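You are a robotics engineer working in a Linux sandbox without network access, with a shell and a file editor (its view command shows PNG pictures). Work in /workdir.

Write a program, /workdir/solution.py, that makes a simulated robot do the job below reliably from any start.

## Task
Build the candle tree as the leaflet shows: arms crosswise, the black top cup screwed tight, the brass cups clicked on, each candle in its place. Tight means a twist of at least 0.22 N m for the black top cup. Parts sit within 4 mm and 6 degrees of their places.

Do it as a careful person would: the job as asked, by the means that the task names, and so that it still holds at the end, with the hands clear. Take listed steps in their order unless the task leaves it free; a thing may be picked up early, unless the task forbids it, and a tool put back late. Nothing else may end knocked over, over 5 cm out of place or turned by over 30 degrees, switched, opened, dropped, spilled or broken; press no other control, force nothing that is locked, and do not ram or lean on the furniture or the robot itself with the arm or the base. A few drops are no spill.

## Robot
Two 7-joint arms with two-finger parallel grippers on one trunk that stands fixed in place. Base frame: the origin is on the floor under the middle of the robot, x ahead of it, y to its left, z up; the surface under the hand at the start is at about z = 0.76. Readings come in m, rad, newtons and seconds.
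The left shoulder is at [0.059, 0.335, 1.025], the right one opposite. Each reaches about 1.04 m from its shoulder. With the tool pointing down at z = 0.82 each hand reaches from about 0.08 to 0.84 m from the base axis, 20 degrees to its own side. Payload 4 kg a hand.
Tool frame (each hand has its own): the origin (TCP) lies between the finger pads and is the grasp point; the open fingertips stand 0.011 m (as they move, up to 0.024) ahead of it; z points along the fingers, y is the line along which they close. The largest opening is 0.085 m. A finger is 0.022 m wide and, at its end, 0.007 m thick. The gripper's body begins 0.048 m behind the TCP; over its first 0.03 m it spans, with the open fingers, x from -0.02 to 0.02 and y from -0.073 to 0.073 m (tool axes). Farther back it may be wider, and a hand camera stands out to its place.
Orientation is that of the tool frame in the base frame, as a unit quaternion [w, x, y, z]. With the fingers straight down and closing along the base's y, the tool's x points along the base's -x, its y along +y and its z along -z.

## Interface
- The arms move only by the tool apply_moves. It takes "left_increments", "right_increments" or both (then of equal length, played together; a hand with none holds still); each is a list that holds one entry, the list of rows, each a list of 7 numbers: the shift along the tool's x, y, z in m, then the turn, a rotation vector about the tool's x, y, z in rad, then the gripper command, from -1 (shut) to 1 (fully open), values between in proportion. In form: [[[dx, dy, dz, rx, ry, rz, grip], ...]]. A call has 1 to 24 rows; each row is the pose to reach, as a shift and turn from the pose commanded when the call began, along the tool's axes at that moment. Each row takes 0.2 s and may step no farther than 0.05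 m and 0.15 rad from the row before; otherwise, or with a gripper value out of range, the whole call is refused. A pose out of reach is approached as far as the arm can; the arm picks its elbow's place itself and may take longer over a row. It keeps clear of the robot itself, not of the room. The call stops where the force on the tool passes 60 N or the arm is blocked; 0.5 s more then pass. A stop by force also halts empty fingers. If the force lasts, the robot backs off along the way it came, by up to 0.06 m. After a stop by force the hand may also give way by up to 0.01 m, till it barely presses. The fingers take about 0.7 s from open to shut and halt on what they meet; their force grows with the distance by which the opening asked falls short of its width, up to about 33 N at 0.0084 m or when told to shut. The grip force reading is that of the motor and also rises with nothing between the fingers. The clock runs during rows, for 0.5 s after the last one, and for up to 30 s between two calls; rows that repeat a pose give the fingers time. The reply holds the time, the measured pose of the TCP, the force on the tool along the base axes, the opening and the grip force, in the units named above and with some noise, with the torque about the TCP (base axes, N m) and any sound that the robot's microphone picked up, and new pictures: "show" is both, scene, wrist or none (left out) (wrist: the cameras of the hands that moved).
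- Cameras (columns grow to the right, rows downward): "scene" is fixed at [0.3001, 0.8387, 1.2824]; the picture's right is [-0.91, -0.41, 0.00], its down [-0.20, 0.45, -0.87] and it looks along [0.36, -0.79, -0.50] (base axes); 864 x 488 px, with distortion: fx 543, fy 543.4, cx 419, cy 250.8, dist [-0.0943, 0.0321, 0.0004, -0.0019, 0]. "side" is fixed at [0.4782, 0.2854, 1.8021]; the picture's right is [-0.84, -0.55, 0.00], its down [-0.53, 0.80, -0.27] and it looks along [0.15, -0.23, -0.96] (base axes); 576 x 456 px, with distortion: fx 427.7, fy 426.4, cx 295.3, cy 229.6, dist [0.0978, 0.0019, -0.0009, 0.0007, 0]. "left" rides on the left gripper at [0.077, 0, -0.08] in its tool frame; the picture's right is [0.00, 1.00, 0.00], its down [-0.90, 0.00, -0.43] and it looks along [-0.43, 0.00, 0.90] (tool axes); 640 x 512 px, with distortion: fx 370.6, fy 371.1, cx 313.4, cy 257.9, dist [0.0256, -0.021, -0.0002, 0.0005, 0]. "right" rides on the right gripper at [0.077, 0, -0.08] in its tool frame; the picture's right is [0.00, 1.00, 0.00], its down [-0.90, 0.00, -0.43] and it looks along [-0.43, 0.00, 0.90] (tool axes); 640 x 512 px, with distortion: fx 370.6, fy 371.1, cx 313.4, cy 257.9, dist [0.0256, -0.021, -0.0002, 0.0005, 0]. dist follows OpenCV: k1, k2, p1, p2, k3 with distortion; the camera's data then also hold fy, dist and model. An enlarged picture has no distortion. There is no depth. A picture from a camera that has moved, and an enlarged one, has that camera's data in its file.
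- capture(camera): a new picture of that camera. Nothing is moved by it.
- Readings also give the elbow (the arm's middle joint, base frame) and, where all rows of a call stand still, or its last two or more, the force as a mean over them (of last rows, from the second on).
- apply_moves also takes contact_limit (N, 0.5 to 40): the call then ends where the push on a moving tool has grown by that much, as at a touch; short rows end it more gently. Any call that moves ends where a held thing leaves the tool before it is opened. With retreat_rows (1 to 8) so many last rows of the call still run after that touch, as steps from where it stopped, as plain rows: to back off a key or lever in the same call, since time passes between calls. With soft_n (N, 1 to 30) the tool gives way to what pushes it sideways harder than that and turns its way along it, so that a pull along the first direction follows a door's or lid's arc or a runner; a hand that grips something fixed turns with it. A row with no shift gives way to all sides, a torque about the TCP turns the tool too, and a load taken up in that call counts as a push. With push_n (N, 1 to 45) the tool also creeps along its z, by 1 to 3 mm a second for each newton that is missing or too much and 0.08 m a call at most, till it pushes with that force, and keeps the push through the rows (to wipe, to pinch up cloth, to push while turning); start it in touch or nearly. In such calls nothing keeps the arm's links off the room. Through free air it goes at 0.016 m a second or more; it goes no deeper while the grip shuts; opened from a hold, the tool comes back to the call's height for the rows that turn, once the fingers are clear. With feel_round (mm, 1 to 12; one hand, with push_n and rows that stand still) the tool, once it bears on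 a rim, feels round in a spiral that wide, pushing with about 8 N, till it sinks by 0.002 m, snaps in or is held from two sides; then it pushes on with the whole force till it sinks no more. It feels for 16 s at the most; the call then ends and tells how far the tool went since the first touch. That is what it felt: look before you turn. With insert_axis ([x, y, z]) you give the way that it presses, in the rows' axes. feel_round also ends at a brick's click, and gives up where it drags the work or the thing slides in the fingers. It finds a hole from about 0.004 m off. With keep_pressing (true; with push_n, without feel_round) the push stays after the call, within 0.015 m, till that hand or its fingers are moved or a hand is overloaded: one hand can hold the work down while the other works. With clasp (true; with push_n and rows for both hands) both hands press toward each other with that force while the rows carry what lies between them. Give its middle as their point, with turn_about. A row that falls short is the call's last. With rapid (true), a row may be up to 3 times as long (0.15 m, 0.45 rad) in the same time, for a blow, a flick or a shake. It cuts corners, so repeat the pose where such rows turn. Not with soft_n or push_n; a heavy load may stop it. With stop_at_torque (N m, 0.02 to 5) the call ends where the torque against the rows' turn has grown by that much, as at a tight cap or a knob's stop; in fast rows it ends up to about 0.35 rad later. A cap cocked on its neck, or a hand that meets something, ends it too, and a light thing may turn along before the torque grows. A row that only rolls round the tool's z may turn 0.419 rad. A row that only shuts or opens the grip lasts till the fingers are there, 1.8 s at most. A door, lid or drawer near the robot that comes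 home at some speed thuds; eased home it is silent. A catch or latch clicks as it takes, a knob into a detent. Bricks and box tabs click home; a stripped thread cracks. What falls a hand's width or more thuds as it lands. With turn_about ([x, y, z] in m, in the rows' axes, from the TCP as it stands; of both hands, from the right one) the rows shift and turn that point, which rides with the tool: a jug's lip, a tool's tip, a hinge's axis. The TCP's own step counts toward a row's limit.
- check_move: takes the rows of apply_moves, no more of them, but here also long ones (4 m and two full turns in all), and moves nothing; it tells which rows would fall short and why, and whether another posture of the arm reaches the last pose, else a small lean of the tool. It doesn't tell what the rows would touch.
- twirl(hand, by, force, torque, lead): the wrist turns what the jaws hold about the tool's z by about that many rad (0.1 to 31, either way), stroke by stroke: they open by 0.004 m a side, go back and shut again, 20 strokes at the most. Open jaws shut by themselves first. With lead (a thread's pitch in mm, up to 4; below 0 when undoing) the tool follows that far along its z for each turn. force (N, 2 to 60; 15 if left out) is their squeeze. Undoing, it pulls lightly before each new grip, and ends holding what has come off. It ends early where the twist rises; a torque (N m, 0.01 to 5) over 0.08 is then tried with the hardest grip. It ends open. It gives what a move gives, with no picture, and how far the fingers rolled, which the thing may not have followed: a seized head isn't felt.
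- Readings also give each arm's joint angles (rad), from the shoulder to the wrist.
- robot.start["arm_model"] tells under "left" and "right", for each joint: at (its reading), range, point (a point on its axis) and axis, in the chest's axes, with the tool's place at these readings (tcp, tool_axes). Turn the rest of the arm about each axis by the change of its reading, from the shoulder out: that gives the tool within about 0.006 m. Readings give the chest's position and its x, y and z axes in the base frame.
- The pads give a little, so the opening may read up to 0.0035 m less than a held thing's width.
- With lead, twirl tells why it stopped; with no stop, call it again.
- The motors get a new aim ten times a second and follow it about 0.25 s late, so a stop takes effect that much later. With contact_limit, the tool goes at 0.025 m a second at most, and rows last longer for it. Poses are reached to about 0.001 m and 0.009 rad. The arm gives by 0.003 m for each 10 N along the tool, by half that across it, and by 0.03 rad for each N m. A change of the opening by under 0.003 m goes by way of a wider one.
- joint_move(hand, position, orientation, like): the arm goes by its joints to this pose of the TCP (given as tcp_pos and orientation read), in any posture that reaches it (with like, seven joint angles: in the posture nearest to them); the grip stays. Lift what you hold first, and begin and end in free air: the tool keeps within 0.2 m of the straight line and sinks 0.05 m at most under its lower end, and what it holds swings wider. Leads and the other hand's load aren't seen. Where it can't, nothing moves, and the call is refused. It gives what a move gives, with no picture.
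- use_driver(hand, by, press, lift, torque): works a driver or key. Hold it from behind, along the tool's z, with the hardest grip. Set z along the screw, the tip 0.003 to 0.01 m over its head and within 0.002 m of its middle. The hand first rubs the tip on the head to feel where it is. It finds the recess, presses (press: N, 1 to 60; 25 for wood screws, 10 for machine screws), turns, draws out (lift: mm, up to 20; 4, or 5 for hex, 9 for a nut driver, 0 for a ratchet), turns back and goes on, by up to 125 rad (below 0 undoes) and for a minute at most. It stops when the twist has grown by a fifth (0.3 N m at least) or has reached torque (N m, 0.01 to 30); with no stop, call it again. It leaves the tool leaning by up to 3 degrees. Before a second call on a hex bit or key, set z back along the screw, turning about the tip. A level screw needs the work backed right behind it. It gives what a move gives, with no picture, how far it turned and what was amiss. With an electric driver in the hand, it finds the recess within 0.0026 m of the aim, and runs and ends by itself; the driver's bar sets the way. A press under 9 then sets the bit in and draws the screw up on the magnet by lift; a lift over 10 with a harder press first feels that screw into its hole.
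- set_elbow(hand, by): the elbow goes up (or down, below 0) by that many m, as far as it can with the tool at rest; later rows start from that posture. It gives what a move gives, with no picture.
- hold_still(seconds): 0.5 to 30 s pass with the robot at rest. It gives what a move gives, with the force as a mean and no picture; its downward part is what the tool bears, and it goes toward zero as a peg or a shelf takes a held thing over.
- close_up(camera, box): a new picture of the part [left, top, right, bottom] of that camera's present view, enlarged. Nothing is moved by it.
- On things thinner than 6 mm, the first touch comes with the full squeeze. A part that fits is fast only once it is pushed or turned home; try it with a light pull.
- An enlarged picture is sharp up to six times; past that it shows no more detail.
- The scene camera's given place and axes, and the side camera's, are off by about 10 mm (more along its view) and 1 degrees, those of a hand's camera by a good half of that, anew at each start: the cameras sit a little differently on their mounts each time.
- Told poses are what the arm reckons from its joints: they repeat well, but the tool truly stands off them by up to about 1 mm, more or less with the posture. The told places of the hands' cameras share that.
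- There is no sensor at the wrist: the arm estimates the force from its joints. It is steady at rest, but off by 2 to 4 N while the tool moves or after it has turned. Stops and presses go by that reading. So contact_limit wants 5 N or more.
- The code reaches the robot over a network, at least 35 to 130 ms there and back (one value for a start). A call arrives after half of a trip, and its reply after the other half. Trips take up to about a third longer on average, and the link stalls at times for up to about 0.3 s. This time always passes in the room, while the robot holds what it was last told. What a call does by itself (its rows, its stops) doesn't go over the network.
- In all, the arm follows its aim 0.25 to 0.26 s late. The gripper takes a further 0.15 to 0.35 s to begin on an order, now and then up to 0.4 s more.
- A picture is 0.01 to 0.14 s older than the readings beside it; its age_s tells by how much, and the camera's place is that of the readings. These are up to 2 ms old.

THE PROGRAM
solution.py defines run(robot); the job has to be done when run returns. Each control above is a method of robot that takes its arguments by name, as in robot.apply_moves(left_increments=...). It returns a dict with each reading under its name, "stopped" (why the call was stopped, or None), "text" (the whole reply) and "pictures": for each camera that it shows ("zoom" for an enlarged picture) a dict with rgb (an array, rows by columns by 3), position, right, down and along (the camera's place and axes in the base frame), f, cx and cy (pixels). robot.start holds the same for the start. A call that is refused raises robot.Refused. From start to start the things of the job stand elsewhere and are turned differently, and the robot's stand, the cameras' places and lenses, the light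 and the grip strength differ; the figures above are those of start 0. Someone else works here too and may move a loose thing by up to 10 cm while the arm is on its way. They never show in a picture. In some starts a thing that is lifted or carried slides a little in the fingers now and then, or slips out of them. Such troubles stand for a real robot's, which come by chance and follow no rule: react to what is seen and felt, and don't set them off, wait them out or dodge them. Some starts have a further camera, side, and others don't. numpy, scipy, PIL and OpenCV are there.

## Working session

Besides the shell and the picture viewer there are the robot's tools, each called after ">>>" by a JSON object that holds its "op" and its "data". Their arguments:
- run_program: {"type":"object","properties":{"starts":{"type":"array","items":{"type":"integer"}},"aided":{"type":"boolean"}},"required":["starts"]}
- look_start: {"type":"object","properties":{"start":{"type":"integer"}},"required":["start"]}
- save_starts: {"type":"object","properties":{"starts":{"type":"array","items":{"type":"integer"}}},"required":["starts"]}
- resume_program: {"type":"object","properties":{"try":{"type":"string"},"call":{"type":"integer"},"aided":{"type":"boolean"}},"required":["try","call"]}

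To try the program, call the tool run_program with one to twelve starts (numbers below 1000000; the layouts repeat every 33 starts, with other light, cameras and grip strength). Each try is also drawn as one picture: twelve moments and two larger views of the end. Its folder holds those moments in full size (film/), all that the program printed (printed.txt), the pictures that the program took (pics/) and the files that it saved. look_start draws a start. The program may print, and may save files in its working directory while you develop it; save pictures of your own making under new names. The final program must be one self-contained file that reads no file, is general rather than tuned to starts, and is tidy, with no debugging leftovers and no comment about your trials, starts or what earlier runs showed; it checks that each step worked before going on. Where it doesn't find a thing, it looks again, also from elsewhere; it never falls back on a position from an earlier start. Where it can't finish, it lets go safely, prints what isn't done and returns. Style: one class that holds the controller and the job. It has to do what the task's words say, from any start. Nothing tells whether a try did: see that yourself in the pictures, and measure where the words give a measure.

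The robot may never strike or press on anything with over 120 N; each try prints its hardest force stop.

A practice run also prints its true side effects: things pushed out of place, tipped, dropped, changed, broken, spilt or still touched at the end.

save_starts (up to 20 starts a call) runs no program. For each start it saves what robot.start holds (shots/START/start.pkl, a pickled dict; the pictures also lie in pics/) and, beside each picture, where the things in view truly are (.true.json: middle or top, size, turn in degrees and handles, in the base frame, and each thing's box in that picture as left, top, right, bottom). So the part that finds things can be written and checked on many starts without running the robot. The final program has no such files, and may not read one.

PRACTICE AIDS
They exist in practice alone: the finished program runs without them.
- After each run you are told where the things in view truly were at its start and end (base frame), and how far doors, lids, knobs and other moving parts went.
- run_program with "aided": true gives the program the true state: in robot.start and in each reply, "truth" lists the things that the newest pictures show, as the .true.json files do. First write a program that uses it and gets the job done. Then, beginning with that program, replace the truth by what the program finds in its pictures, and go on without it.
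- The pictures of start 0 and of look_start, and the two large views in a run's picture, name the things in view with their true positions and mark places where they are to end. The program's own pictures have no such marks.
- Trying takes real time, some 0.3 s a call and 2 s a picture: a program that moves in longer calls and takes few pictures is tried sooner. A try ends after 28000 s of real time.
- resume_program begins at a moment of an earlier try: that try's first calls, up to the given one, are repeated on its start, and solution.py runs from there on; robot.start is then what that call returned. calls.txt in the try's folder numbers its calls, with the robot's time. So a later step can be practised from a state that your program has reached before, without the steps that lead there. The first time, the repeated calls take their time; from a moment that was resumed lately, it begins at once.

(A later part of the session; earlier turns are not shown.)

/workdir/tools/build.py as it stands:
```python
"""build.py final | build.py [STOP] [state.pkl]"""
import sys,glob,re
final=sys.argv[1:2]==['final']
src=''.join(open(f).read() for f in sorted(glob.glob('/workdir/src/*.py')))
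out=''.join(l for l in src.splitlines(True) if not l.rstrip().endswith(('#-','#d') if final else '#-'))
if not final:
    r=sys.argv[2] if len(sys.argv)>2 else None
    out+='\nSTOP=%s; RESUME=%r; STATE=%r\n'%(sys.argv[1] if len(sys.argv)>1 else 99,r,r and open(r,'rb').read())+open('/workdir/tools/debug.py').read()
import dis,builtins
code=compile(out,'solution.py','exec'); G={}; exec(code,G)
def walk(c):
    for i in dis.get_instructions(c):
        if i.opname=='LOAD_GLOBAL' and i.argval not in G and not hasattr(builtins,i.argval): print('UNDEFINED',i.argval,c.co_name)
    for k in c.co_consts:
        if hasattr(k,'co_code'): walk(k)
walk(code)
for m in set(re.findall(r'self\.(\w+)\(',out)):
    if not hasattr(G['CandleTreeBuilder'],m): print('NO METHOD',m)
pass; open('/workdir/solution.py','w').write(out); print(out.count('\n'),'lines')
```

View /workdir/runs/040_start254/film.png

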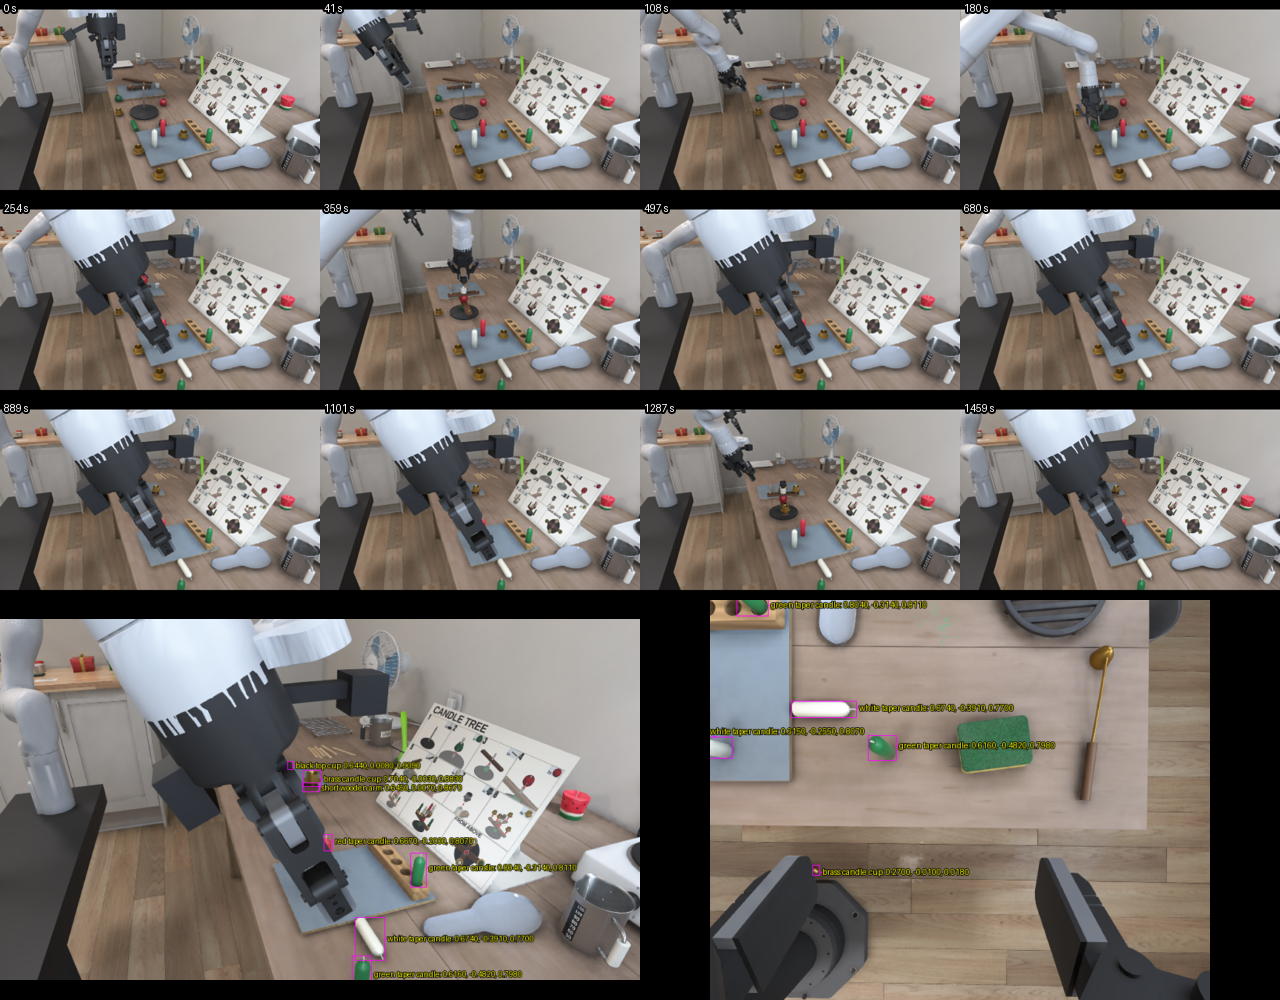

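>>> {"op": "run_program", "data": {"starts": [301,303,305,307,308,312,313,316,317,318,319,325]}}

```text
start 301: the program ran to its end; ended at 1000 s after 670 calls; force stops 0; side effects: none; picture: runs/043_start301/film.png
truly, at the start (base frame, m): candle tree base middle [0.675, -0.002, 0.831], turned -71.0 degrees; wide green bead middle [0.589, 0.202, 0.784], turned -101.0 degrees; round red bead middle [0.52, 0.11, 0.778], turned -54.0 degrees; slim white bead middle [0.712, 0.204, 0.782], turned -100.0 degrees; long wooden arm middle [0.66, 0.446, 0.774], turned -158.0 degrees; short wooden arm middle [0.71, 0.316, 0.786], turned 147.0 degrees; green taper candle middle [0.704, -0.175, 0.807], turned 150.0 degrees; green taper candle middle [0.618, -0.132, 0.807], turned 148.0 degrees; white taper candle middle [0.747, -0.15, 0.811], turned -90.0 degrees; white taper candle middle [0.665, -0.159, 0.807], turned -156.0 degrees; red taper candle middle [0.47, -0.133, 0.77], turned 90.0 degrees; black top cup middle [0.512, 0.003, 0.775], turned 173.0 degrees; brass candle cup middle [0.492, -0.286, 0.775], turned 43.0 degrees; brass candle cup middle [0.581, -0.2, 0.784], turned -166.0 degrees; brass candle cup middle [0.513, -0.073, 0.775], turned -94.0 degrees; brass candle cup middle [0.62, -0.291, 0.784], turned -35.0 degrees
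truly, at the end (base frame, m): candle tree base middle [0.676, -0.002, 0.831], turned -71.0 degrees; wide green bead middle [0.675, -0.003, 0.797], turned -80.0 degrees; round red bead middle [0.676, -0.002, 0.84], turned -20.0 degrees; slim white bead middle [0.676, -0.002, 0.881], turned -123.0 degrees; long wooden arm middle [0.676, -0.002, 0.821], turned 108.0 degrees; short wooden arm middle [0.676, -0.002, 0.867], turned -163.0 degrees; green taper candle middle [0.646, 0.091, 0.872], turned 118.0 degrees; green taper candle middle [0.704, -0.096, 0.872], turned 152.0 degrees; white taper candle middle [0.618, -0.02, 0.918], turned -118.0 degrees; white taper candle middle [0.733, 0.016, 0.918], turned -126.0 degrees; red taper candle middle [0.675, -0.002, 0.944], turned 168.0 degrees; black top cup middle [0.676, -0.002, 0.909], turned 148.0 degrees; brass candle cup middle [0.618, -0.019, 0.883], turned 99.0 degrees; brass candle cup middle [0.646, 0.092, 0.837], turned -157.0 degrees; brass candle cup middle [0.733, 0.015, 0.883], turned -70.0 degrees; brass candle cup middle [0.705, -0.095, 0.837], turned -36.0 degrees
Setback: the brass cup isn't where it was seen.
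The candle tree is built.

start 303: the program ran to its end; ended at 950 s after 613 calls; force stops 0; side effects: none; picture: runs/043_start303/film.png
truly, at the start (base frame, m): candle tree base middle [0.543, 0.029, 0.831], turned -90.0 degrees; wide green bead middle [0.622, 0.25, 0.784], turned -109.0 degrees; round red bead middle [0.66, 0.069, 0.778], turned 139.0 degrees; slim white bead middle [0.726, 0.367, 0.782], turned -57.0 degrees; long wooden arm middle [0.605, 0.476, 0.774], turned -156.0 degrees; short wooden arm middle [0.546, 0.208, 0.776], turned -69.0 degrees; green taper candle middle [0.733, -0.083, 0.798], turned -63.0 degrees; green taper candle middle [0.661, -0.197, 0.807], turned -146.0 degrees; white taper candle middle [0.489, -0.251, 0.807], turned 79.0 degrees; white taper candle middle [0.484, -0.204, 0.807], turned -3.0 degrees; red taper candle middle [0.74, -0.198, 0.798], turned 28.0 degrees; black top cup middle [0.466, -0.362, 0.775], turned 32.0 degrees; brass candle cup middle [0.447, 0.15, 0.775], turned 138.0 degrees; brass candle cup middle [0.565, -0.337, 0.775], turned -62.0 degrees; brass candle cup middle [0.553, -0.115, 0.784], turned -152.0 degrees; brass candle cup middle [0.548, -0.216, 0.784], turned 28.0 degrees
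truly, at the end (base frame, m): candle tree base middle [0.544, 0.029, 0.831], turned -98.0 degrees; wide green bead middle [0.544, 0.029, 0.797], turned -151.0 degrees; round red bead middle [0.543, 0.029, 0.84], turned 158.0 degrees; slim white bead middle [0.544, 0.029, 0.881], turned -108.0 degrees; long wooden arm middle [0.544, 0.029, 0.821], turned 172.0 degrees; short wooden arm middle [0.543, 0.029, 0.867], turned -99.0 degrees; green taper candle middle [0.447, 0.043, 0.872], turned -31.0 degrees; green taper candle middle [0.641, 0.015, 0.872], turned -130.0 degrees; white taper candle middle [0.552, 0.088, 0.918], turned 83.0 degrees; white taper candle middle [0.534, -0.031, 0.918], turned -10.0 degrees; red taper candle middle [0.543, 0.029, 0.944], turned 46.0 degrees; black top cup middle [0.544, 0.029, 0.909], turned 6.0 degrees; brass candle cup middle [0.553, 0.088, 0.883], turned 150.0 degrees; brass candle cup middle [0.641, 0.015, 0.837], turned -8.0 degrees; brass candle cup middle [0.534, -0.03, 0.883], turned -142.0 degrees; brass candle cup middle [0.447, 0.043, 0.837], turned 51.0 degrees
Setback: the brass cup isn't where it was seen.
The candle tree is built.

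start 305: the program ran to its end; ended at 1029 s after 624 calls; force stops 0; side effects: none; picture: runs/043_start305/film.png
truly, at the start (base frame, m): candle tree base middle [0.698, 0.069, 0.831], turned 97.0 degrees; wide green bead middle [0.566, 0.297, 0.784], turned 22.0 degrees; round red bead middle [0.567, 0.143, 0.778], turned 6.0 degrees; slim white bead middle [0.804, 0.22, 0.782], turned 130.0 degrees; long wooden arm middle [0.725, 0.453, 0.775], turned 60.0 degrees; short wooden arm middle [0.709, 0.289, 0.786], turned 168.0 degrees; green taper candle middle [0.618, -0.284, 0.807], turned 34.0 degrees; green taper candle middle [0.719, -0.288, 0.807], turned -44.0 degrees; white taper candle middle [0.669, -0.186, 0.807], turned 179.0 degrees; white taper candle middle [0.748, -0.238, 0.807], turned -58.0 degrees; red taper candle middle [0.594, -0.324, 0.807], turned 20.0 degrees; black top cup middle [0.669, -0.383, 0.775], turned 7.0 degrees; brass candle cup middle [0.547, 0.001, 0.775], turned 118.0 degrees; brass candle cup middle [0.551, -0.244, 0.775], turned -11.0 degrees; brass candle cup middle [0.702, -0.08, 0.775], turned 71.0 degrees; brass candle cup middle [0.614, -0.177, 0.784], turned -10.0 degrees
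truly, at the end (base frame, m): candle tree base middle [0.689, 0.066, 0.831], turned 85.0 degrees; wide green bead middle [0.69, 0.066, 0.797], turned -16.0 degrees; round red bead middle [0.689, 0.065, 0.84], turned 11.0 degrees; slim white bead middle [0.69, 0.066, 0.881], turned 108.0 degrees; long wooden arm middle [0.689, 0.066, 0.821], turned -96.0 degrees; short wooden arm middle [0.689, 0.066, 0.867], turned 174.0 degrees; green taper candle middle [0.7, 0.163, 0.872], turned 84.0 degrees; green taper candle middle [0.678, -0.031, 0.872], turned -22.0 degrees; white taper candle middle [0.749, 0.06, 0.918], turned -171.0 degrees; white taper candle middle [0.629, 0.072, 0.918], turned -23.0 degrees; red taper candle middle [0.69, 0.066, 0.944], turned 36.0 degrees; black top cup middle [0.689, 0.066, 0.909], turned -3.0 degrees; brass candle cup middle [0.749, 0.059, 0.883], turned 125.0 degrees; brass candle cup middle [0.7, 0.163, 0.837], turned 28.0 degrees; brass candle cup middle [0.63, 0.072, 0.883], turned 23.0 degrees; brass candle cup middle [0.679, -0.032, 0.837], turned 29.0 degrees
Setback: the black top cup isn't where it was seen.
The candle tree is built.

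start 307: the program ran to its end; ended at 932 s after 603 calls; force stops 0; side effects: none; picture: runs/043_start307/film.png
truly, at the start (base frame, m): candle tree base middle [0.593, 0.093, 0.831], turned -9.0 degrees; wide green bead middle [0.746, 0.159, 0.775], turned 149.0 degrees; round red bead middle [0.673, 0.257, 0.787], turned -92.0 degrees; slim white bead middle [0.789, 0.411, 0.782], turned -17.0 degrees; long wooden arm middle [0.651, 0.512, 0.778], turned 136.0 degrees; short wooden arm middle [0.646, 0.353, 0.786], turned 2.0 degrees; green taper candle middle [0.707, -0.305, 0.798], turned -157.0 degrees; green taper candle middle [0.727, -0.131, 0.807], turned 151.0 degrees; white taper candle middle [0.658, -0.213, 0.807], turned 103.0 degrees; white taper candle middle [0.744, -0.209, 0.807], turned -37.0 degrees; red taper candle middle [0.755, -0.255, 0.807], turned -105.0 degrees; black top cup middle [0.578, -0.029, 0.775], turned -114.0 degrees; brass candle cup middle [0.608, -0.157, 0.784], turned 71.0 degrees; brass candle cup middle [0.637, -0.28, 0.784], turned -121.0 degrees; brass candle cup middle [0.759, -0.033, 0.775], turned -123.0 degrees; brass candle cup middle [0.597, -0.357, 0.775], turned 132.0 degrees
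truly, at the end (base frame, m): candle tree base middle [0.594, 0.093, 0.831], turned -10.0 degrees; wide green bead middle [0.594, 0.093, 0.797], turned 126.0 degrees; round red bead middle [0.594, 0.093, 0.84], turned -106.0 degrees; slim white bead middle [0.594, 0.093, 0.881], turned -67.0 degrees; long wooden arm middle [0.594, 0.093, 0.821], turned 170.0 degrees; short wooden arm middle [0.594, 0.093, 0.867], turned -100.0 degrees; green taper candle middle [0.497, 0.11, 0.872], turned -107.0 degrees; green taper candle middle [0.69, 0.076, 0.872], turned 168.0 degrees; white taper candle middle [0.604, 0.152, 0.918], turned 131.0 degrees; white taper candle middle [0.584, 0.034, 0.918], turned -19.0 degrees; red taper candle middle [0.594, 0.093, 0.944], turned -36.0 degrees; black top cup middle [0.594, 0.093, 0.909], turned -164.0 degrees; brass candle cup middle [0.604, 0.152, 0.883], turned 61.0 degrees; brass candle cup middle [0.69, 0.076, 0.837], turned -58.0 degrees; brass candle cup middle [0.497, 0.11, 0.837], turned -97.0 degrees; brass candle cup middle [0.583, 0.034, 0.883], turned 172.0 degrees
The candle tree is built.

start 308: the program ran to its end; ended at 1049 s after 658 calls; force stops 0; side effects: none; picture: runs/043_start308/film.png
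truly, at the start (base frame, m): candle tree base middle [0.608, -0.016, 0.831], turned -93.0 degrees; wide green bead middle [0.445, 0.413, 0.78], turned 96.0 degrees; round red bead middle [0.446, 0.151, 0.778], turned -17.0 degrees; slim white bead middle [0.385, 0.241, 0.772], turned -74.0 degrees; long wooden arm middle [0.586, 0.435, 0.776], turned 157.0 degrees; short wooden arm middle [0.508, 0.295, 0.785], turned -12.0 degrees; green taper candle middle [0.435, -0.31, 0.807], turned 10.0 degrees; green taper candle middle [0.45, -0.215, 0.807], turned 164.0 degrees; white taper candle middle [0.727, -0.325, 0.77], turned -90.0 degrees; white taper candle middle [0.544, -0.175, 0.807], turned 34.0 degrees; red taper candle middle [0.604, -0.158, 0.807], turned 119.0 degrees; black top cup middle [0.484, -0.314, 0.784], turned 172.0 degrees; brass candle cup middle [0.381, -0.226, 0.775], turned -123.0 degrees; brass candle cup middle [0.481, 0.042, 0.775], turned 61.0 degrees; brass candle cup middle [0.459, -0.153, 0.784], turned -48.0 degrees; brass candle cup middle [0.461, -0.06, 0.775], turned -145.0 degrees
truly, at the end (base frame, m): candle tree base middle [0.608, -0.017, 0.831], turned -95.0 degrees; wide green bead middle [0.608, -0.017, 0.797], turned 38.0 degrees; round red bead middle [0.608, -0.017, 0.84], turned -35.0 degrees; slim white bead middle [0.608, -0.017, 0.881], turned -132.0 degrees; long wooden arm middle [0.607, -0.017, 0.821], turned 84.0 degrees; short wooden arm middle [0.608, -0.017, 0.867], turned -6.0 degrees; green taper candle middle [0.598, -0.114, 0.872], turned 22.0 degrees; green taper candle middle [0.618, 0.081, 0.872], turned -164.0 degrees; white taper candle middle [0.548, -0.011, 0.918], turned -34.0 degrees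; white taper candle middle [0.668, -0.023, 0.918], turned 38.0 degrees; red taper candle middle [0.608, -0.017, 0.944], turned 84.0 degrees; black top cup middle [0.608, -0.017, 0.909], turned 60.0 degrees; brass candle cup middle [0.548, -0.011, 0.883], turned -93.0 degrees; brass candle cup middle [0.668, -0.023, 0.883], turned 44.0 degrees; brass candle cup middle [0.597, -0.115, 0.837], turned 52.0 degrees; brass candle cup middle [0.617, 0.08, 0.837], turned -163.0 degrees
The candle tree is built.

start 312: the program ran to its end; ended at 938 s after 598 calls; force stops 0; side effects: none; picture: runs/043_start312/film.png
truly, at the start (base frame, m): candle tree base middle [0.564, 0.131, 0.831], turned -35.0 degrees; wide green bead middle [0.623, 0.518, 0.775], turned 80.0 degrees; round red bead middle [0.441, 0.307, 0.778], turned -46.0 degrees; slim white bead middle [0.714, 0.336, 0.782], turned -36.0 degrees; long wooden arm middle [0.605, 0.423, 0.786], turned 0.0 degrees; short wooden arm middle [0.583, 0.361, 0.786], turned -8.0 degrees; green taper candle middle [0.695, -0.104, 0.811], turned -90.0 degrees; green taper candle middle [0.576, -0.155, 0.807], turned 93.0 degrees; white taper candle middle [0.71, 0.01, 0.77], turned 1.0 degrees; white taper candle middle [0.557, -0.056, 0.807], turned 174.0 degrees; red taper candle middle [0.618, -0.028, 0.798], turned -33.0 degrees; black top cup middle [0.432, -0.135, 0.776], turned 93.0 degrees; brass candle cup middle [0.447, -0.013, 0.775], turned 47.0 degrees; brass candle cup middle [0.61, -0.099, 0.784], turned 99.0 degrees; brass candle cup middle [0.437, -0.222, 0.775], turned 118.0 degrees; brass candle cup middle [0.581, -0.304, 0.775], turned -65.0 degrees
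truly, at the end (base frame, m): candle tree base middle [0.557, 0.141, 0.831], turned -53.0 degrees; wide green bead middle [0.558, 0.14, 0.797], turned 21.0 degrees; round red bead middle [0.558, 0.141, 0.84], turned -77.0 degrees; slim white bead middle [0.558, 0.141, 0.881], turned -60.0 degrees; long wooden arm middle [0.557, 0.141, 0.821], turned 40.0 degrees; short wooden arm middle [0.557, 0.141, 0.867], turned -51.0 degrees; green taper candle middle [0.482, 0.078, 0.872], turned -67.0 degrees; green taper candle middle [0.633, 0.204, 0.872], turned 128.0 degrees; white taper candle middle [0.519, 0.187, 0.918], turned -112.0 degrees; white taper candle middle [0.595, 0.094, 0.918], turned -173.0 degrees; red taper candle middle [0.558, 0.141, 0.944], turned -19.0 degrees; black top cup middle [0.557, 0.141, 0.909], turned -81.0 degrees; brass candle cup middle [0.595, 0.094, 0.883], turned 71.0 degrees; brass candle cup middle [0.482, 0.078, 0.837], turned 151.0 degrees; brass candle cup middle [0.632, 0.204, 0.837], turned 139.0 degrees; brass candle cup middle [0.519, 0.187, 0.883], turned -64.0 degrees
The candle tree is built.

start 313: the program ran to its end; ended at 1088 s after 681 calls; force stops 0; side effects: none; picture: runs/043_start313/film.png
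truly, at the start (base frame, m): candle tree base middle [0.577, 0.103, 0.831], turned -164.0 degrees; wide green bead middle [0.652, -0.025, 0.775], turned 25.0 degrees; round red bead middle [0.448, 0.134, 0.778], turned -16.0 degrees; slim white bead middle [0.722, 0.243, 0.772], turned -111.0 degrees; long wooden arm middle [0.567, 0.5, 0.778], turned -44.0 degrees; short wooden arm middle [0.483, 0.341, 0.778], turned 172.0 degrees; green taper candle middle [0.77, -0.127, 0.77], turned -90.0 degrees; green taper candle middle [0.569, -0.183, 0.807], turned -45.0 degrees; white taper candle middle [0.6, -0.093, 0.807], turned 49.0 degrees; white taper candle middle [0.636, -0.179, 0.807], turned -140.0 degrees; red taper candle middle [0.773, -0.158, 0.77], turned 90.0 degrees; black top cup middle [0.505, -0.027, 0.775], turned 4.0 degrees; brass candle cup middle [0.503, -0.186, 0.784], turned -154.0 degrees; brass candle cup middle [0.477, -0.288, 0.784], turned 17.0 degrees; brass candle cup middle [0.611, -0.31, 0.775], turned 66.0 degrees; brass candle cup middle [0.62, -0.248, 0.784], turned -90.0 degrees
truly, at the end (base frame, m): candle tree base middle [0.578, 0.103, 0.831], turned -165.0 degrees; wide green bead middle [0.577, 0.104, 0.797], turned 65.0 degrees; round red bead middle [0.579, 0.103, 0.84], turned 11.0 degrees; slim white bead middle [0.578, 0.104, 0.881], turned -124.0 degrees; long wooden arm middle [0.578, 0.102, 0.821], turned 16.0 degrees; short wooden arm middle [0.578, 0.102, 0.867], turned 105.0 degrees; green taper candle middle [0.484, 0.078, 0.872], turned 10.0 degrees; green taper candle middle [0.672, 0.128, 0.872], turned -24.0 degrees; white taper candle middle [0.563, 0.161, 0.918], turned 71.0 degrees; white taper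 candle middle [0.593, 0.045, 0.918], turned -111.0 degrees; red taper candle middle [0.578, 0.103, 0.944], turned -137.0 degrees; black top cup middle [0.578, 0.103, 0.909], turned -17.0 degrees; brass candle cup middle [0.563, 0.16, 0.883], turned 172.0 degrees; brass candle cup middle [0.672, 0.129, 0.837], turned 18.0 degrees; brass candle cup middle [0.593, 0.044, 0.883], turned 110.0 degrees; brass candle cup middle [0.484, 0.076, 0.837], turned -70.0 degrees
The candle tree is built.

start 316: the program ran to its end; ended at 1052 s after 666 calls; force stops 0; side effects: none; picture: runs/043_start316/film.png
truly, at the start (base frame, m): candle tree base middle [0.607, 0.101, 0.831], turned -88.0 degrees; wide green bead middle [0.457, 0.313, 0.78], turned 79.0 degrees; round red bead middle [0.529, 0.253, 0.779], turned 179.0 degrees; slim white bead middle [0.65, 0.328, 0.782], turned -76.0 degrees; long wooden arm middle [0.554, 0.512, 0.776], turned -154.0 degrees; short wooden arm middle [0.549, 0.399, 0.785], turned -173.0 degrees; green taper candle middle [0.515, -0.197, 0.807], turned -141.0 degrees; green taper candle middle [0.738, -0.23, 0.798], turned 96.0 degrees; white taper candle middle [0.695, -0.068, 0.811], turned -90.0 degrees; white taper candle middle [0.549, -0.093, 0.807], turned 119.0 degrees; red taper candle middle [0.641, -0.19, 0.807], turned 62.0 degrees; black top cup middle [0.525, -0.29, 0.775], turned -6.0 degrees; brass candle cup middle [0.473, 0.145, 0.775], turned -172.0 degrees; brass candle cup middle [0.473, 0.063, 0.775], turned -59.0 degrees; brass candle cup middle [0.442, -0.156, 0.775], turned 164.0 degrees; brass candle cup middle [0.619, -0.014, 0.775], turned -108.0 degrees
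truly, at the end (base frame, m): candle tree base middle [0.606, 0.101, 0.831], turned -97.0 degrees; wide green bead middle [0.606, 0.101, 0.797], turned 59.0 degrees; round red bead middle [0.605, 0.101, 0.84], turned 156.0 degrees; slim white bead middle [0.605, 0.101, 0.881], turned -103.0 degrees; long wooden arm middle [0.605, 0.101, 0.821], turned 83.0 degrees; short wooden arm middle [0.605, 0.101, 0.867], turned 173.0 degrees; green taper candle middle [0.617, 0.198, 0.872], turned -106.0 degrees; green taper candle middle [0.593, 0.004, 0.872], turned 126.0 degrees; white taper candle middle [0.545, 0.108, 0.918], turned -78.0 degrees; white taper candle middle [0.665, 0.093, 0.918], turned 143.0 degrees; red taper candle middle [0.605, 0.101, 0.944], turned 88.0 degrees; black top cup middle [0.606, 0.101, 0.909], turned -35.0 degrees; brass candle cup middle [0.665, 0.093, 0.883], turned 165.0 degrees; brass candle cup middle [0.546, 0.109, 0.883], turned -4.0 degrees; brass candle cup middle [0.617, 0.198, 0.837], turned -157.0 degrees; brass candle cup middle [0.593, 0.004, 0.837], turned -89.0 degrees
Setback: the brass cup slipped out of the fingers.
The candle tree is built.

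start 317: the program ran to its end; ended at 1011 s after 634 calls; force stops 0; side effects: none; picture: runs/043_start317/film.png
truly, at the start (base frame, m): candle tree base middle [0.559, 0.055, 0.831], turned -89.0 degrees; wide green bead middle [0.682, 0.461, 0.775], turned 64.0 degrees; round red bead middle [0.697, 0.088, 0.778], turned -177.0 degrees; slim white bead middle [0.703, 0.302, 0.782], turned -93.0 degrees; long wooden arm middle [0.633, 0.371, 0.786], turned 4.0 degrees; short wooden arm middle [0.58, 0.262, 0.778], turned 130.0 degrees; green taper candle middle [0.578, -0.239, 0.807], turned 83.0 degrees; green taper candle middle [0.745, -0.075, 0.798], turned 10.0 degrees; white taper candle middle [0.745, -0.118, 0.811], turned -90.0 degrees; white taper candle middle [0.618, -0.234, 0.807], turned -166.0 degrees; red taper candle middle [0.662, -0.219, 0.807], turned 80.0 degrees; black top cup middle [0.672, -0.051, 0.775], turned 124.0 degrees; brass candle cup middle [0.488, -0.149, 0.775], turned 109.0 degrees; brass candle cup middle [0.497, -0.242, 0.775], turned 151.0 degrees; brass candle cup middle [0.612, -0.15, 0.784], turned -94.0 degrees; brass candle cup middle [0.649, -0.311, 0.777], turned 144.0 degrees
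truly, at the end (base frame, m): candle tree base middle [0.557, 0.054, 0.831], turned -100.0 degrees; wide green bead middle [0.557, 0.053, 0.797], turned 18.0 degrees; round red bead middle [0.557, 0.053, 0.84], turned -178.0 degrees; slim white bead middle [0.557, 0.053, 0.881], turned -129.0 degrees; long wooden arm middle [0.557, 0.054, 0.821], turned -102.0 degrees; short wooden arm middle [0.557, 0.053, 0.867], turned 168.0 degrees; green taper candle middle [0.577, 0.15, 0.872], turned 112.0 degrees; green taper candle middle [0.537, -0.042, 0.872], turned 25.0 degrees; white taper candle middle [0.498, 0.066, 0.918], turned -116.0 degrees; white taper candle middle [0.615, 0.041, 0.918], turned -147.0 degrees; red taper candle middle [0.557, 0.053, 0.944], turned 105.0 degrees; black top cup middle [0.557, 0.054, 0.909], turned 69.0 degrees; brass candle cup middle [0.616, 0.041, 0.883], turned 123.0 degrees; brass candle cup middle [0.498, 0.066, 0.883], turned 174.0 degrees; brass candle cup middle [0.577, 0.15, 0.837], turned -92.0 degrees; brass candle cup middle [0.537, -0.042, 0.837], turned -169.0 degrees
Setback: the short arm slipped out of the fingers.
The candle tree is built.

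start 318: the program ran to its end; ended at 1153 s after 692 calls; force stops 0; side effects: none; picture: runs/043_start318/film.png
truly, at the start (base frame, m): candle tree base middle [0.556, 0.11, 0.831], turned -117.0 degrees; wide green bead middle [0.58, 0.501, 0.775], turned -160.0 degrees; round red bead middle [0.485, 0.342, 0.787], turned -7.0 degrees; slim white bead middle [0.551, 0.274, 0.782], turned -73.0 degrees; long wooden arm middle [0.595, 0.39, 0.786], turned 0.0 degrees; short wooden arm middle [0.595, 0.335, 0.786], turned 0.0 degrees; green taper candle middle [0.643, -0.275, 0.807], turned 104.0 degrees; green taper candle middle [0.563, -0.177, 0.807], turned 159.0 degrees; white taper candle middle [0.622, -0.2, 0.807], turned -77.0 degrees; white taper candle middle [0.473, -0.245, 0.807], turned -171.0 degrees; red taper candle middle [0.534, -0.075, 0.798], turned -59.0 degrees; black top cup middle [0.584, -0.044, 0.775], turned -177.0 degrees; brass candle cup middle [0.452, -0.172, 0.777], turned -36.0 degrees; brass candle cup middle [0.647, -0.028, 0.775], turned -2.0 degrees; brass candle cup middle [0.552, -0.265, 0.784], turned -92.0 degrees; brass candle cup middle [0.468, -0.029, 0.775], turned 116.0 degrees
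truly, at the end (base frame, m): candle tree base middle [0.557, 0.109, 0.831], turned -124.0 degrees; wide green bead middle [0.557, 0.108, 0.797], turned 138.0 degrees; round red bead middle [0.557, 0.109, 0.84], turned -25.0 degrees; slim white bead middle [0.557, 0.108, 0.881], turned -127.0 degrees; long wooden arm middle [0.557, 0.109, 0.821], turned -35.0 degrees; short wooden arm middle [0.557, 0.109, 0.867], turned 55.0 degrees; green taper candle middle [0.476, 0.165, 0.872], turned 129.0 degrees; green taper candle middle [0.637, 0.053, 0.872], turned -171.0 degrees; white taper candle middle [0.522, 0.059, 0.919], turned -47.0 degrees; white taper candle middle [0.591, 0.158, 0.918], turned -99.0 degrees; red taper candle middle [0.557, 0.109, 0.944], turned -44.0 degrees; black top cup middle [0.557, 0.109, 0.909], turned 139.0 degrees; brass candle cup middle [0.476, 0.165, 0.837], turned -1.0 degrees; brass candle cup middle [0.637, 0.053, 0.837], turned 7.0 degrees; brass candle cup middle [0.522, 0.06, 0.884], turned -106.0 degrees; brass candle cup middle [0.591, 0.158, 0.883], turned 25.0 degrees
Setback: the black top cup slipped out of the fingers.
Setback: the right hand didn't get to its aim.
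The candle tree is built.

start 319: the program ran to its end; ended at 929 s after 589 calls; force stops 0; side effects: none; picture: runs/043_start319/film.png
truly, at the start (base frame, m): candle tree base middle [0.597, 0.091, 0.831], turned -180.0 degrees; wide green bead middle [0.421, 0.239, 0.775], turned 69.0 degrees; round red bead middle [0.596, 0.337, 0.787], turned -22.0 degrees; slim white bead middle [0.752, 0.34, 0.772], turned -92.0 degrees; long wooden arm middle [0.526, 0.347, 0.778], turned -83.0 degrees; short wooden arm middle [0.597, 0.538, 0.769], turned 48.0 degrees; green taper candle middle [0.569, -0.047, 0.807], turned 23.0 degrees; green taper candle middle [0.606, -0.047, 0.807], turned -3.0 degrees; white taper candle middle [0.613, -0.081, 0.807], turned 91.0 degrees; white taper candle middle [0.555, -0.279, 0.77], turned 14.0 degrees; red taper candle middle [0.573, -0.235, 0.807], turned -42.0 degrees; black top cup middle [0.526, -0.119, 0.784], turned 105.0 degrees; brass candle cup middle [0.474, -0.3, 0.775], turned 177.0 degrees; brass candle cup middle [0.456, 0.005, 0.775], turned 92.0 degrees; brass candle cup middle [0.487, 0.154, 0.775], turned -6.0 degrees; brass candle cup middle [0.629, -0.152, 0.784], turned -70.0 degrees
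truly, at the end (base frame, m): candle tree base middle [0.594, 0.091, 0.831], turned 170.0 degrees; wide green bead middle [0.594, 0.091, 0.797], turned 48.0 degrees; round red bead middle [0.595, 0.091, 0.84], turned -45.0 degrees; slim white bead middle [0.595, 0.091, 0.881], turned -90.0 degrees; long wooden arm middle [0.595, 0.091, 0.821], turned 170.0 degrees; short wooden arm middle [0.594, 0.09, 0.867], turned -100.0 degrees; green taper candle middle [0.691, 0.073, 0.872], turned -14.0 degrees; green taper candle middle [0.498, 0.108, 0.872], turned 12.0 degrees; white taper candle middle [0.605, 0.15, 0.918], turned 59.0 degrees; white taper candle middle [0.584, 0.032, 0.918], turned 173.0 degrees; red taper candle middle [0.594, 0.09, 0.944], turned -18.0 degrees; black top cup middle [0.594, 0.091, 0.909], turned 76.0 degrees; brass candle cup middle [0.605, 0.149, 0.883], turned -175.0 degrees; brass candle cup middle [0.691, 0.074, 0.837], turned 106.0 degrees; brass candle cup middle [0.498, 0.107, 0.837], turned 0.0 degrees; brass candle cup middle [0.583, 0.031, 0.883], turned -72.0 degrees
The candle tree is built.

start 325: the program ran to its end; ended at 1007 s after 600 calls; force stops 0; side effects: none; picture: runs/043_start325/film.png
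truly, at the start (base frame, m): candle tree base middle [0.628, -0.022, 0.831], turned 78.0 degrees; wide green bead middle [0.439, 0.216, 0.775], turned 128.0 degrees; round red bead middle [0.485, 0.072, 0.778], turned -120.0 degrees; slim white bead middle [0.656, 0.123, 0.782], turned -173.0 degrees; long wooden arm middle [0.631, 0.372, 0.769], turned -19.0 degrees; short wooden arm middle [0.595, 0.235, 0.786], turned 0.0 degrees; green taper candle middle [0.421, -0.296, 0.77], turned -91.0 degrees; green taper candle middle [0.62, -0.329, 0.807], turned 0.0 degrees; white taper candle middle [0.557, -0.187, 0.807], turned -104.0 degrees; white taper candle middle [0.616, -0.194, 0.807], turned 148.0 degrees; red taper candle middle [0.543, -0.329, 0.807], turned -176.0 degrees; black top cup middle [0.505, -0.106, 0.775], turned 46.0 degrees; brass candle cup middle [0.562, -0.269, 0.784], turned -30.0 degrees; brass candle cup middle [0.51, -0.417, 0.775], turned 78.0 degrees; brass candle cup middle [0.469, -0.01, 0.775], turned 66.0 degrees; brass candle cup middle [0.616, -0.443, 0.775], turned -124.0 degrees
truly, at the end (base frame, m): candle tree base middle [0.623, -0.025, 0.831], turned 68.0 degrees; wide green bead middle [0.623, -0.024, 0.797], turned 134.0 degrees; round red bead middle [0.624, -0.025, 0.84], turned -105.0 degrees; slim white bead middle [0.623, -0.026, 0.881], turned 148.0 degrees; long wooden arm middle [0.623, -0.025, 0.821], turned -23.0 degrees; short wooden arm middle [0.623, -0.024, 0.867], turned 67.0 degrees; green taper candle middle [0.533, 0.013, 0.872], turned -5.0 degrees; green taper candle middle [0.714, -0.062, 0.872], turned 15.0 degrees; white taper candle middle [0.647, 0.031, 0.918], turned -82.0 degrees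; white taper candle middle [0.6, -0.08, 0.918], turned 153.0 degrees; red taper candle middle [0.623, -0.024, 0.944], turned -141.0 degrees; black top cup middle [0.623, -0.025, 0.909], turned 11.0 degrees; brass candle cup middle [0.533, 0.013, 0.837], turned 43.0 degrees; brass candle cup middle [0.6, -0.08, 0.883], turned 91.0 degrees; brass candle cup middle [0.646, 0.031, 0.883], turned 60.0 degrees; brass candle cup middle [0.714, -0.063, 0.837], turned -76.0 degrees
Setback: the brass cup isn't where it was seen.
The candle tree is built.
```

```bash
cd /workdir && cmp solution.py final_v2.py && cmp solution.py runs/043_start325/solution.py && echo same; for d in runs/043_*; do echo $d $(tail -1 $d/calls.txt); done; echo; cat tools/exp.py; echo ------; cat exp/tight.py; echo ------; cat tools/debug.py
```

```text
same
runs/043_start301 670 1000.1 s apply_moves
runs/043_start303 613 950.0 s apply_moves
runs/043_start305 624 1029.2 s apply_moves
runs/043_start307 603 931.8 s apply_moves
runs/043_start308 658 1048.7 s joint_move
runs/043_start312 598 938.0 s joint_move
runs/043_start313 681 1087.8 s apply_moves
runs/043_start316 666 1051.5 s apply_moves
runs/043_start317 634 1011.4 s apply_moves
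runs/043_start318 692 1152.7 s apply_moves
runs/043_start319 589 929.0 s apply_moves
runs/043_start325 600 1007.2 s joint_move

"""exp.py state.pkl experiment.py : debug build whose carry_on is replaced"""
import sys,subprocess
subprocess.run(['python','/workdir/tools/build.py','99',sys.argv[1]])
open('/workdir/solution.py','a').write('\n'+open(sys.argv[2]).read()+'\nCandleTreeBuilder.build = experiment\n')
------
def rel(s):
    T = s.reading.get('truth') or []
    if not (any('black' in t['name'] for t in T) and any('base' in t['name'] for t in T)):
        T = T + sum((s.robot.capture(camera=c).get('truth') or [] for c in ('left', 'right')), [])
    try:
        c = [t for t in T if 'black' in t['name']][0]; b = [t for t in T if 'base' in t['name']][0]
        return '%d' % wrapped(c['yaw'] - b['yaw'], 360)
    except IndexError: return '?'
def check(s, r, place):
    seat = (s.tree @ place.local)[:3, 3]
    h = [h for h in s.hands.values() if not h.parked][0]
    h.grip = [g for g in grips(TOP_CUP, True) if abs(g.pose[0, 2]) < 0.01][0]
    az = bearing(h.side, seat)
    s.travel(h, s.over(h, *s.round_cup(h, place, az))); s.locate_tree(h)
    s.settle(h, *s.round_cup(h, place, az), MM)
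    out = [rel(s)]
    for tq in (0.15, 0.22, 0.27, 0.33):
        s.reading = s.robot.twirl(hand=h.side, by=0.6, force=15, lead=1.25, torque=tq)
        out.append('%s:%s%s' % (tq, rel(s), '' if 'torque asked' in s.reading['text'] else '(no stop)'))
    builtins.print('TIGHT', *out); log('TIGHT', *out)
_wrap('fasten', None, check)
------


# ======================= development only =======================
import os, sys, pickle, time, builtins, traceback
np.set_printoptions(precision=3, suppress=True, linewidth=200)
_LOG = open('log.txt', 'w'); _S = Record(n=0, t=0, truth=[], job=None, cups=0, real={}, t0=time.time())
FORMS = {f.name: f for f in (BASE, GREEN_BEAD, RED_BEAD, WHITE_BEAD, LONG_ARM, SHORT_ARM, TOP_CUP, BRASS_CUP, GREEN_CANDLE, WHITE_CANDLE, RED_CANDLE)}
def log(*a): builtins.print(*[round(float(x), 3) if isinstance(x, float) else x for x in a], file=_LOG); _LOG.flush()
def print(*a): builtins.print(*a); log('!!', _S.n, *a)
def mm(v): return '[' + ' '.join('%.1f' % (x * 1e3) for x in v) + ']'
class _Robot:
    def __init__(s, r): s.r = r; s.start = r.start; s.Refused = r.Refused
    def __getattr__(s, name):
        def f(**k):
            _S.n += 1
            t0 = time.time()
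            try: r = getattr(s.r, name)(**k); _S.real[name] = _S.real.get(name, 0) + time.time() - t0
            except s.Refused as e: log('   #%d' % _S.n, name, 'REFUSED', e); raise
            if name in ('capture', 'close_up'): _S.truth = r.get('truth') or []
            elif name == 'check_move':
                if 'short' in r['text']: log('   #%d check' % _S.n, r['text'][:170])
            else:
                h = k.get('hand') or ('left' if 'left_increments' in k else 'right'); _S.t = r['t']
                ex = [l[:260] for l in r['text'].split('\n') if not l.startswith(('t:', 'left_', 'right_', 'chest')) and 'allow a turn' not in l]
                who = [x.name for x in traceback.extract_stack() if x.name not in ('go', 'f', 'g')][-1]
                log('      #%d %.0fs %s %s' % (_S.n, r['t'], h[0], who), len(k.get(h + '_increments', [[]])[0]), mm(r[h + '_tcp_pos']), 'F', np.array(r[h + '_contact_force']), 'Tz', r[h + '_torque'][2], 'w%.1f' % (r[h + '_width'] * 1e3),
                    *(['q', np.round(r[h + '_joint angles'], 1)] if who in ('travel', 'park') else []), *ex)
                _S.truth = r.get('truth') or []
                
            return r
        return f
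def _overlay(v, parts):
    im = np.uint8(np.clip(v.levels[0], 0, 255))[..., ::-1].copy(); im[(grown(v.clear, 1) > v.clear)] = (255, 255, 0)
    for (form, pose), c in zip(parts, ((0, 255, 255), (255, 0, 255))):
        for u in project(v, outline(form, pose, v.pose[:3, 3])[0])[::3 if c[1] else 1]:
            if np.abs(u).max() < 2000: cv2.circle(im, (int(u[0] * 16), int(u[1] * 16)), 20, c, -1, cv2.LINE_AA, 4)
    return im
def _true(form, pose):
    w = form.name.split(); c = placed(pose, (BASE if form.sort == 'base' else form).middle)
    T = [t for t in _S.truth if ('base' in t['name'] if form.sort == 'base' else w[0] in t['name'] and t['name'].endswith(w[-1]))]
    if not T: return ''
    t = min(T, key=lambda t: norm(c - t['centre']))
    return 'err %s tilt %.0f/%s' % (mm(c - t['centre']), np.degrees(lean(pose)), t['tilt']) + (' dyaw %.1f' % wrapped(np.degrees(heading(pose[:3, 0])) - t['yaw'], 90) if form.sort in ('arm', 'base') else '')
def truths(*words):
    return ' '.join('%s %s y%s t%s;' % (t['name'].split()[0], mm(t['centre']).replace('.0', ''), t['yaw'], t['tilt']) for t in _S.truth if any(w in t['name'] for w in words) and t['centre'][2] > .82)
def note(who, pose, r, *views):
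    form = r.form; W = views[0].tool if who == 'look_in_hand' else np.eye(4)
    log('   #%d fit %s %s q%.2f' % (_S.n, who, form.name, r.quality), 'moved', mm(middle_of(r) - placed(pose, form.middle)), np.degrees(turn_of(r.pose @ inverse(pose))).round(1), _true(form, W @ r.pose))
    cv2.imwrite('f%04d_%s.jpg' % (_S.n, who), np.hstack([_overlay(v, [(form, pose), (form, r.pose)]) for v in views]))
_fit, _refit = fit, refit
def fit(form, pose, views, *a, **k):
    r = _fit(form, pose, views, *a, **k); f = sys._getframe(1)
    if f.f_code.co_name == 'examine': note('examine', pose, r, *views)
    return r
def refit(part, view, spread):
    r = _refit(part, view, spread)
    if sys._getframe(1).f_code.co_name == 'sight': note('sight', part.pose, r, view)
    return r
def _pack(o):
    if isinstance(o, Record): return ('F', o.name) if hasattr(o, 'solids') else ('R', {k: _pack(v) for k, v in vars(o).items()})
    if isinstance(o, list): return ('L', [_pack(x) for x in o])
    if isinstance(o, dict): return ('D', {k: _pack(v) for k, v in o.items()})
    return ('V', o)
def _unpack(o):
    k, v = o
    return FORMS[v] if k == 'F' else Record(**_unpack(('D', v))) if k == 'R' else [_unpack(x) for x in v] if k == 'L' else {a: _unpack(b) for a, b in v.items()} if k == 'D' else v
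def _wrap(name, before=None, after=None):
    f = getattr(CandleTreeBuilder, name, None)
    if not f: return
    def g(s, *a, **k):
        if before: before(s, *a)
        r = f(s, *a, **k)
        if after: after(s, r, *a)
        return r
    setattr(CandleTreeBuilder, name, g)
def _save(s, *a):
    pickle.dump(_pack({k: v for k, v in vars(s).items() if k not in ('robot', 'reading', 'places')}), open('state%04d.pkl' % _S.n, 'wb'))
    n = sum(done(p) for p in s.places); log('== #%d %.0fs real %.0fs filled %d' % (_S.n, _S.t, time.time() - _S.t0, n))
    _S.cups = n >= 6
    if n >= STOP: raise KeyboardInterrupt
_wrap('advance', _save); _wrap('inspect', _save)
_wrap('take', lambda s, w: log(' take', w.part.form.name, mm(middle_of(w.part)), 'lean %.0f' % np.degrees(lean(w.part.pose)), w.side, 'cost %.1f' % w.cost, 'tilt %.2f' % np.arctan2(w.grip.pose[0, 2], -w.grip.pose[2, 2]), mm(w.grip.pose[:3, 3]), 'twist %.1f>%.1f' % (twist_of(w.side, w.pick), twist_of(w.side, w.goal @ w.grip.pose)), 'to', mm(w.goal[:3, 3])))
_wrap('survey', None, lambda s, r, *a: log(' survey', [round(float(h.mount_trust), 2) for h in s.hands.values()], *['%s %s %.0f r%.2f;' % (p.form.name, np.round(middle_of(p), 3), np.degrees(lean(p.pose)), getattr(p, 'rank', 0)) for p in s.loose]))
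_wrap('measure_post', None, lambda s, r: log(' post', mm(s.tree[:3, 3]), np.degrees(heading(s.tree[:3, 0])), _true(BASE, s.tree)))
_wrap('slide_on', None, lambda s, r, h, p, seat, again: log(' slide_on', p.form.name, r, mm(s.tool(h)[:3, 3] - seat[:3, 3])))
_wrap('click_on', None, lambda s, r, h: log(' click_on', r))
def run(robot):
    robot = _Robot(robot)
    try:
        if RESUME:
            _S.n = int(RESUME[-8:-4])
            if 'left_tcp_pos' not in robot.start: robot.start = robot.hold_still(seconds=0.5)
            job = CandleTreeBuilder(robot); old = _unpack(pickle.loads(STATE))
            for h in job.hands: vars(job.hands[h]).update(vars(old['hands'][h]))
            for p, q in zip(job.places, sum(old.pop('steps'), [])): vars(p).update(filled=q.filled, fast=getattr(q, 'fast', q.filled or p.fast), turned=getattr(q, 'turned', 0))
            del old['hands']; vars(job).update(old); job.build()
        else: CandleTreeBuilder(robot).build()
    except KeyboardInterrupt: pass
    except Exception: log(traceback.format_exc()); raise
    if _S.truth or 'truth' in robot.start:
        robot.capture(camera='scene'); log('TRUTH', truths('cup', 'candle', 'arm', 'bead'))
    log('END #%d %.0fs real %.0fs cpu %.0fs' % (_S.n, _S.t, time.time() - _S.t0, time.process_time()), {k: int(v) for k, v in _S.real.items()})
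_wrap('roll_out', None, lambda s, r, p: log(' roll_out', p.form.name, r))
```

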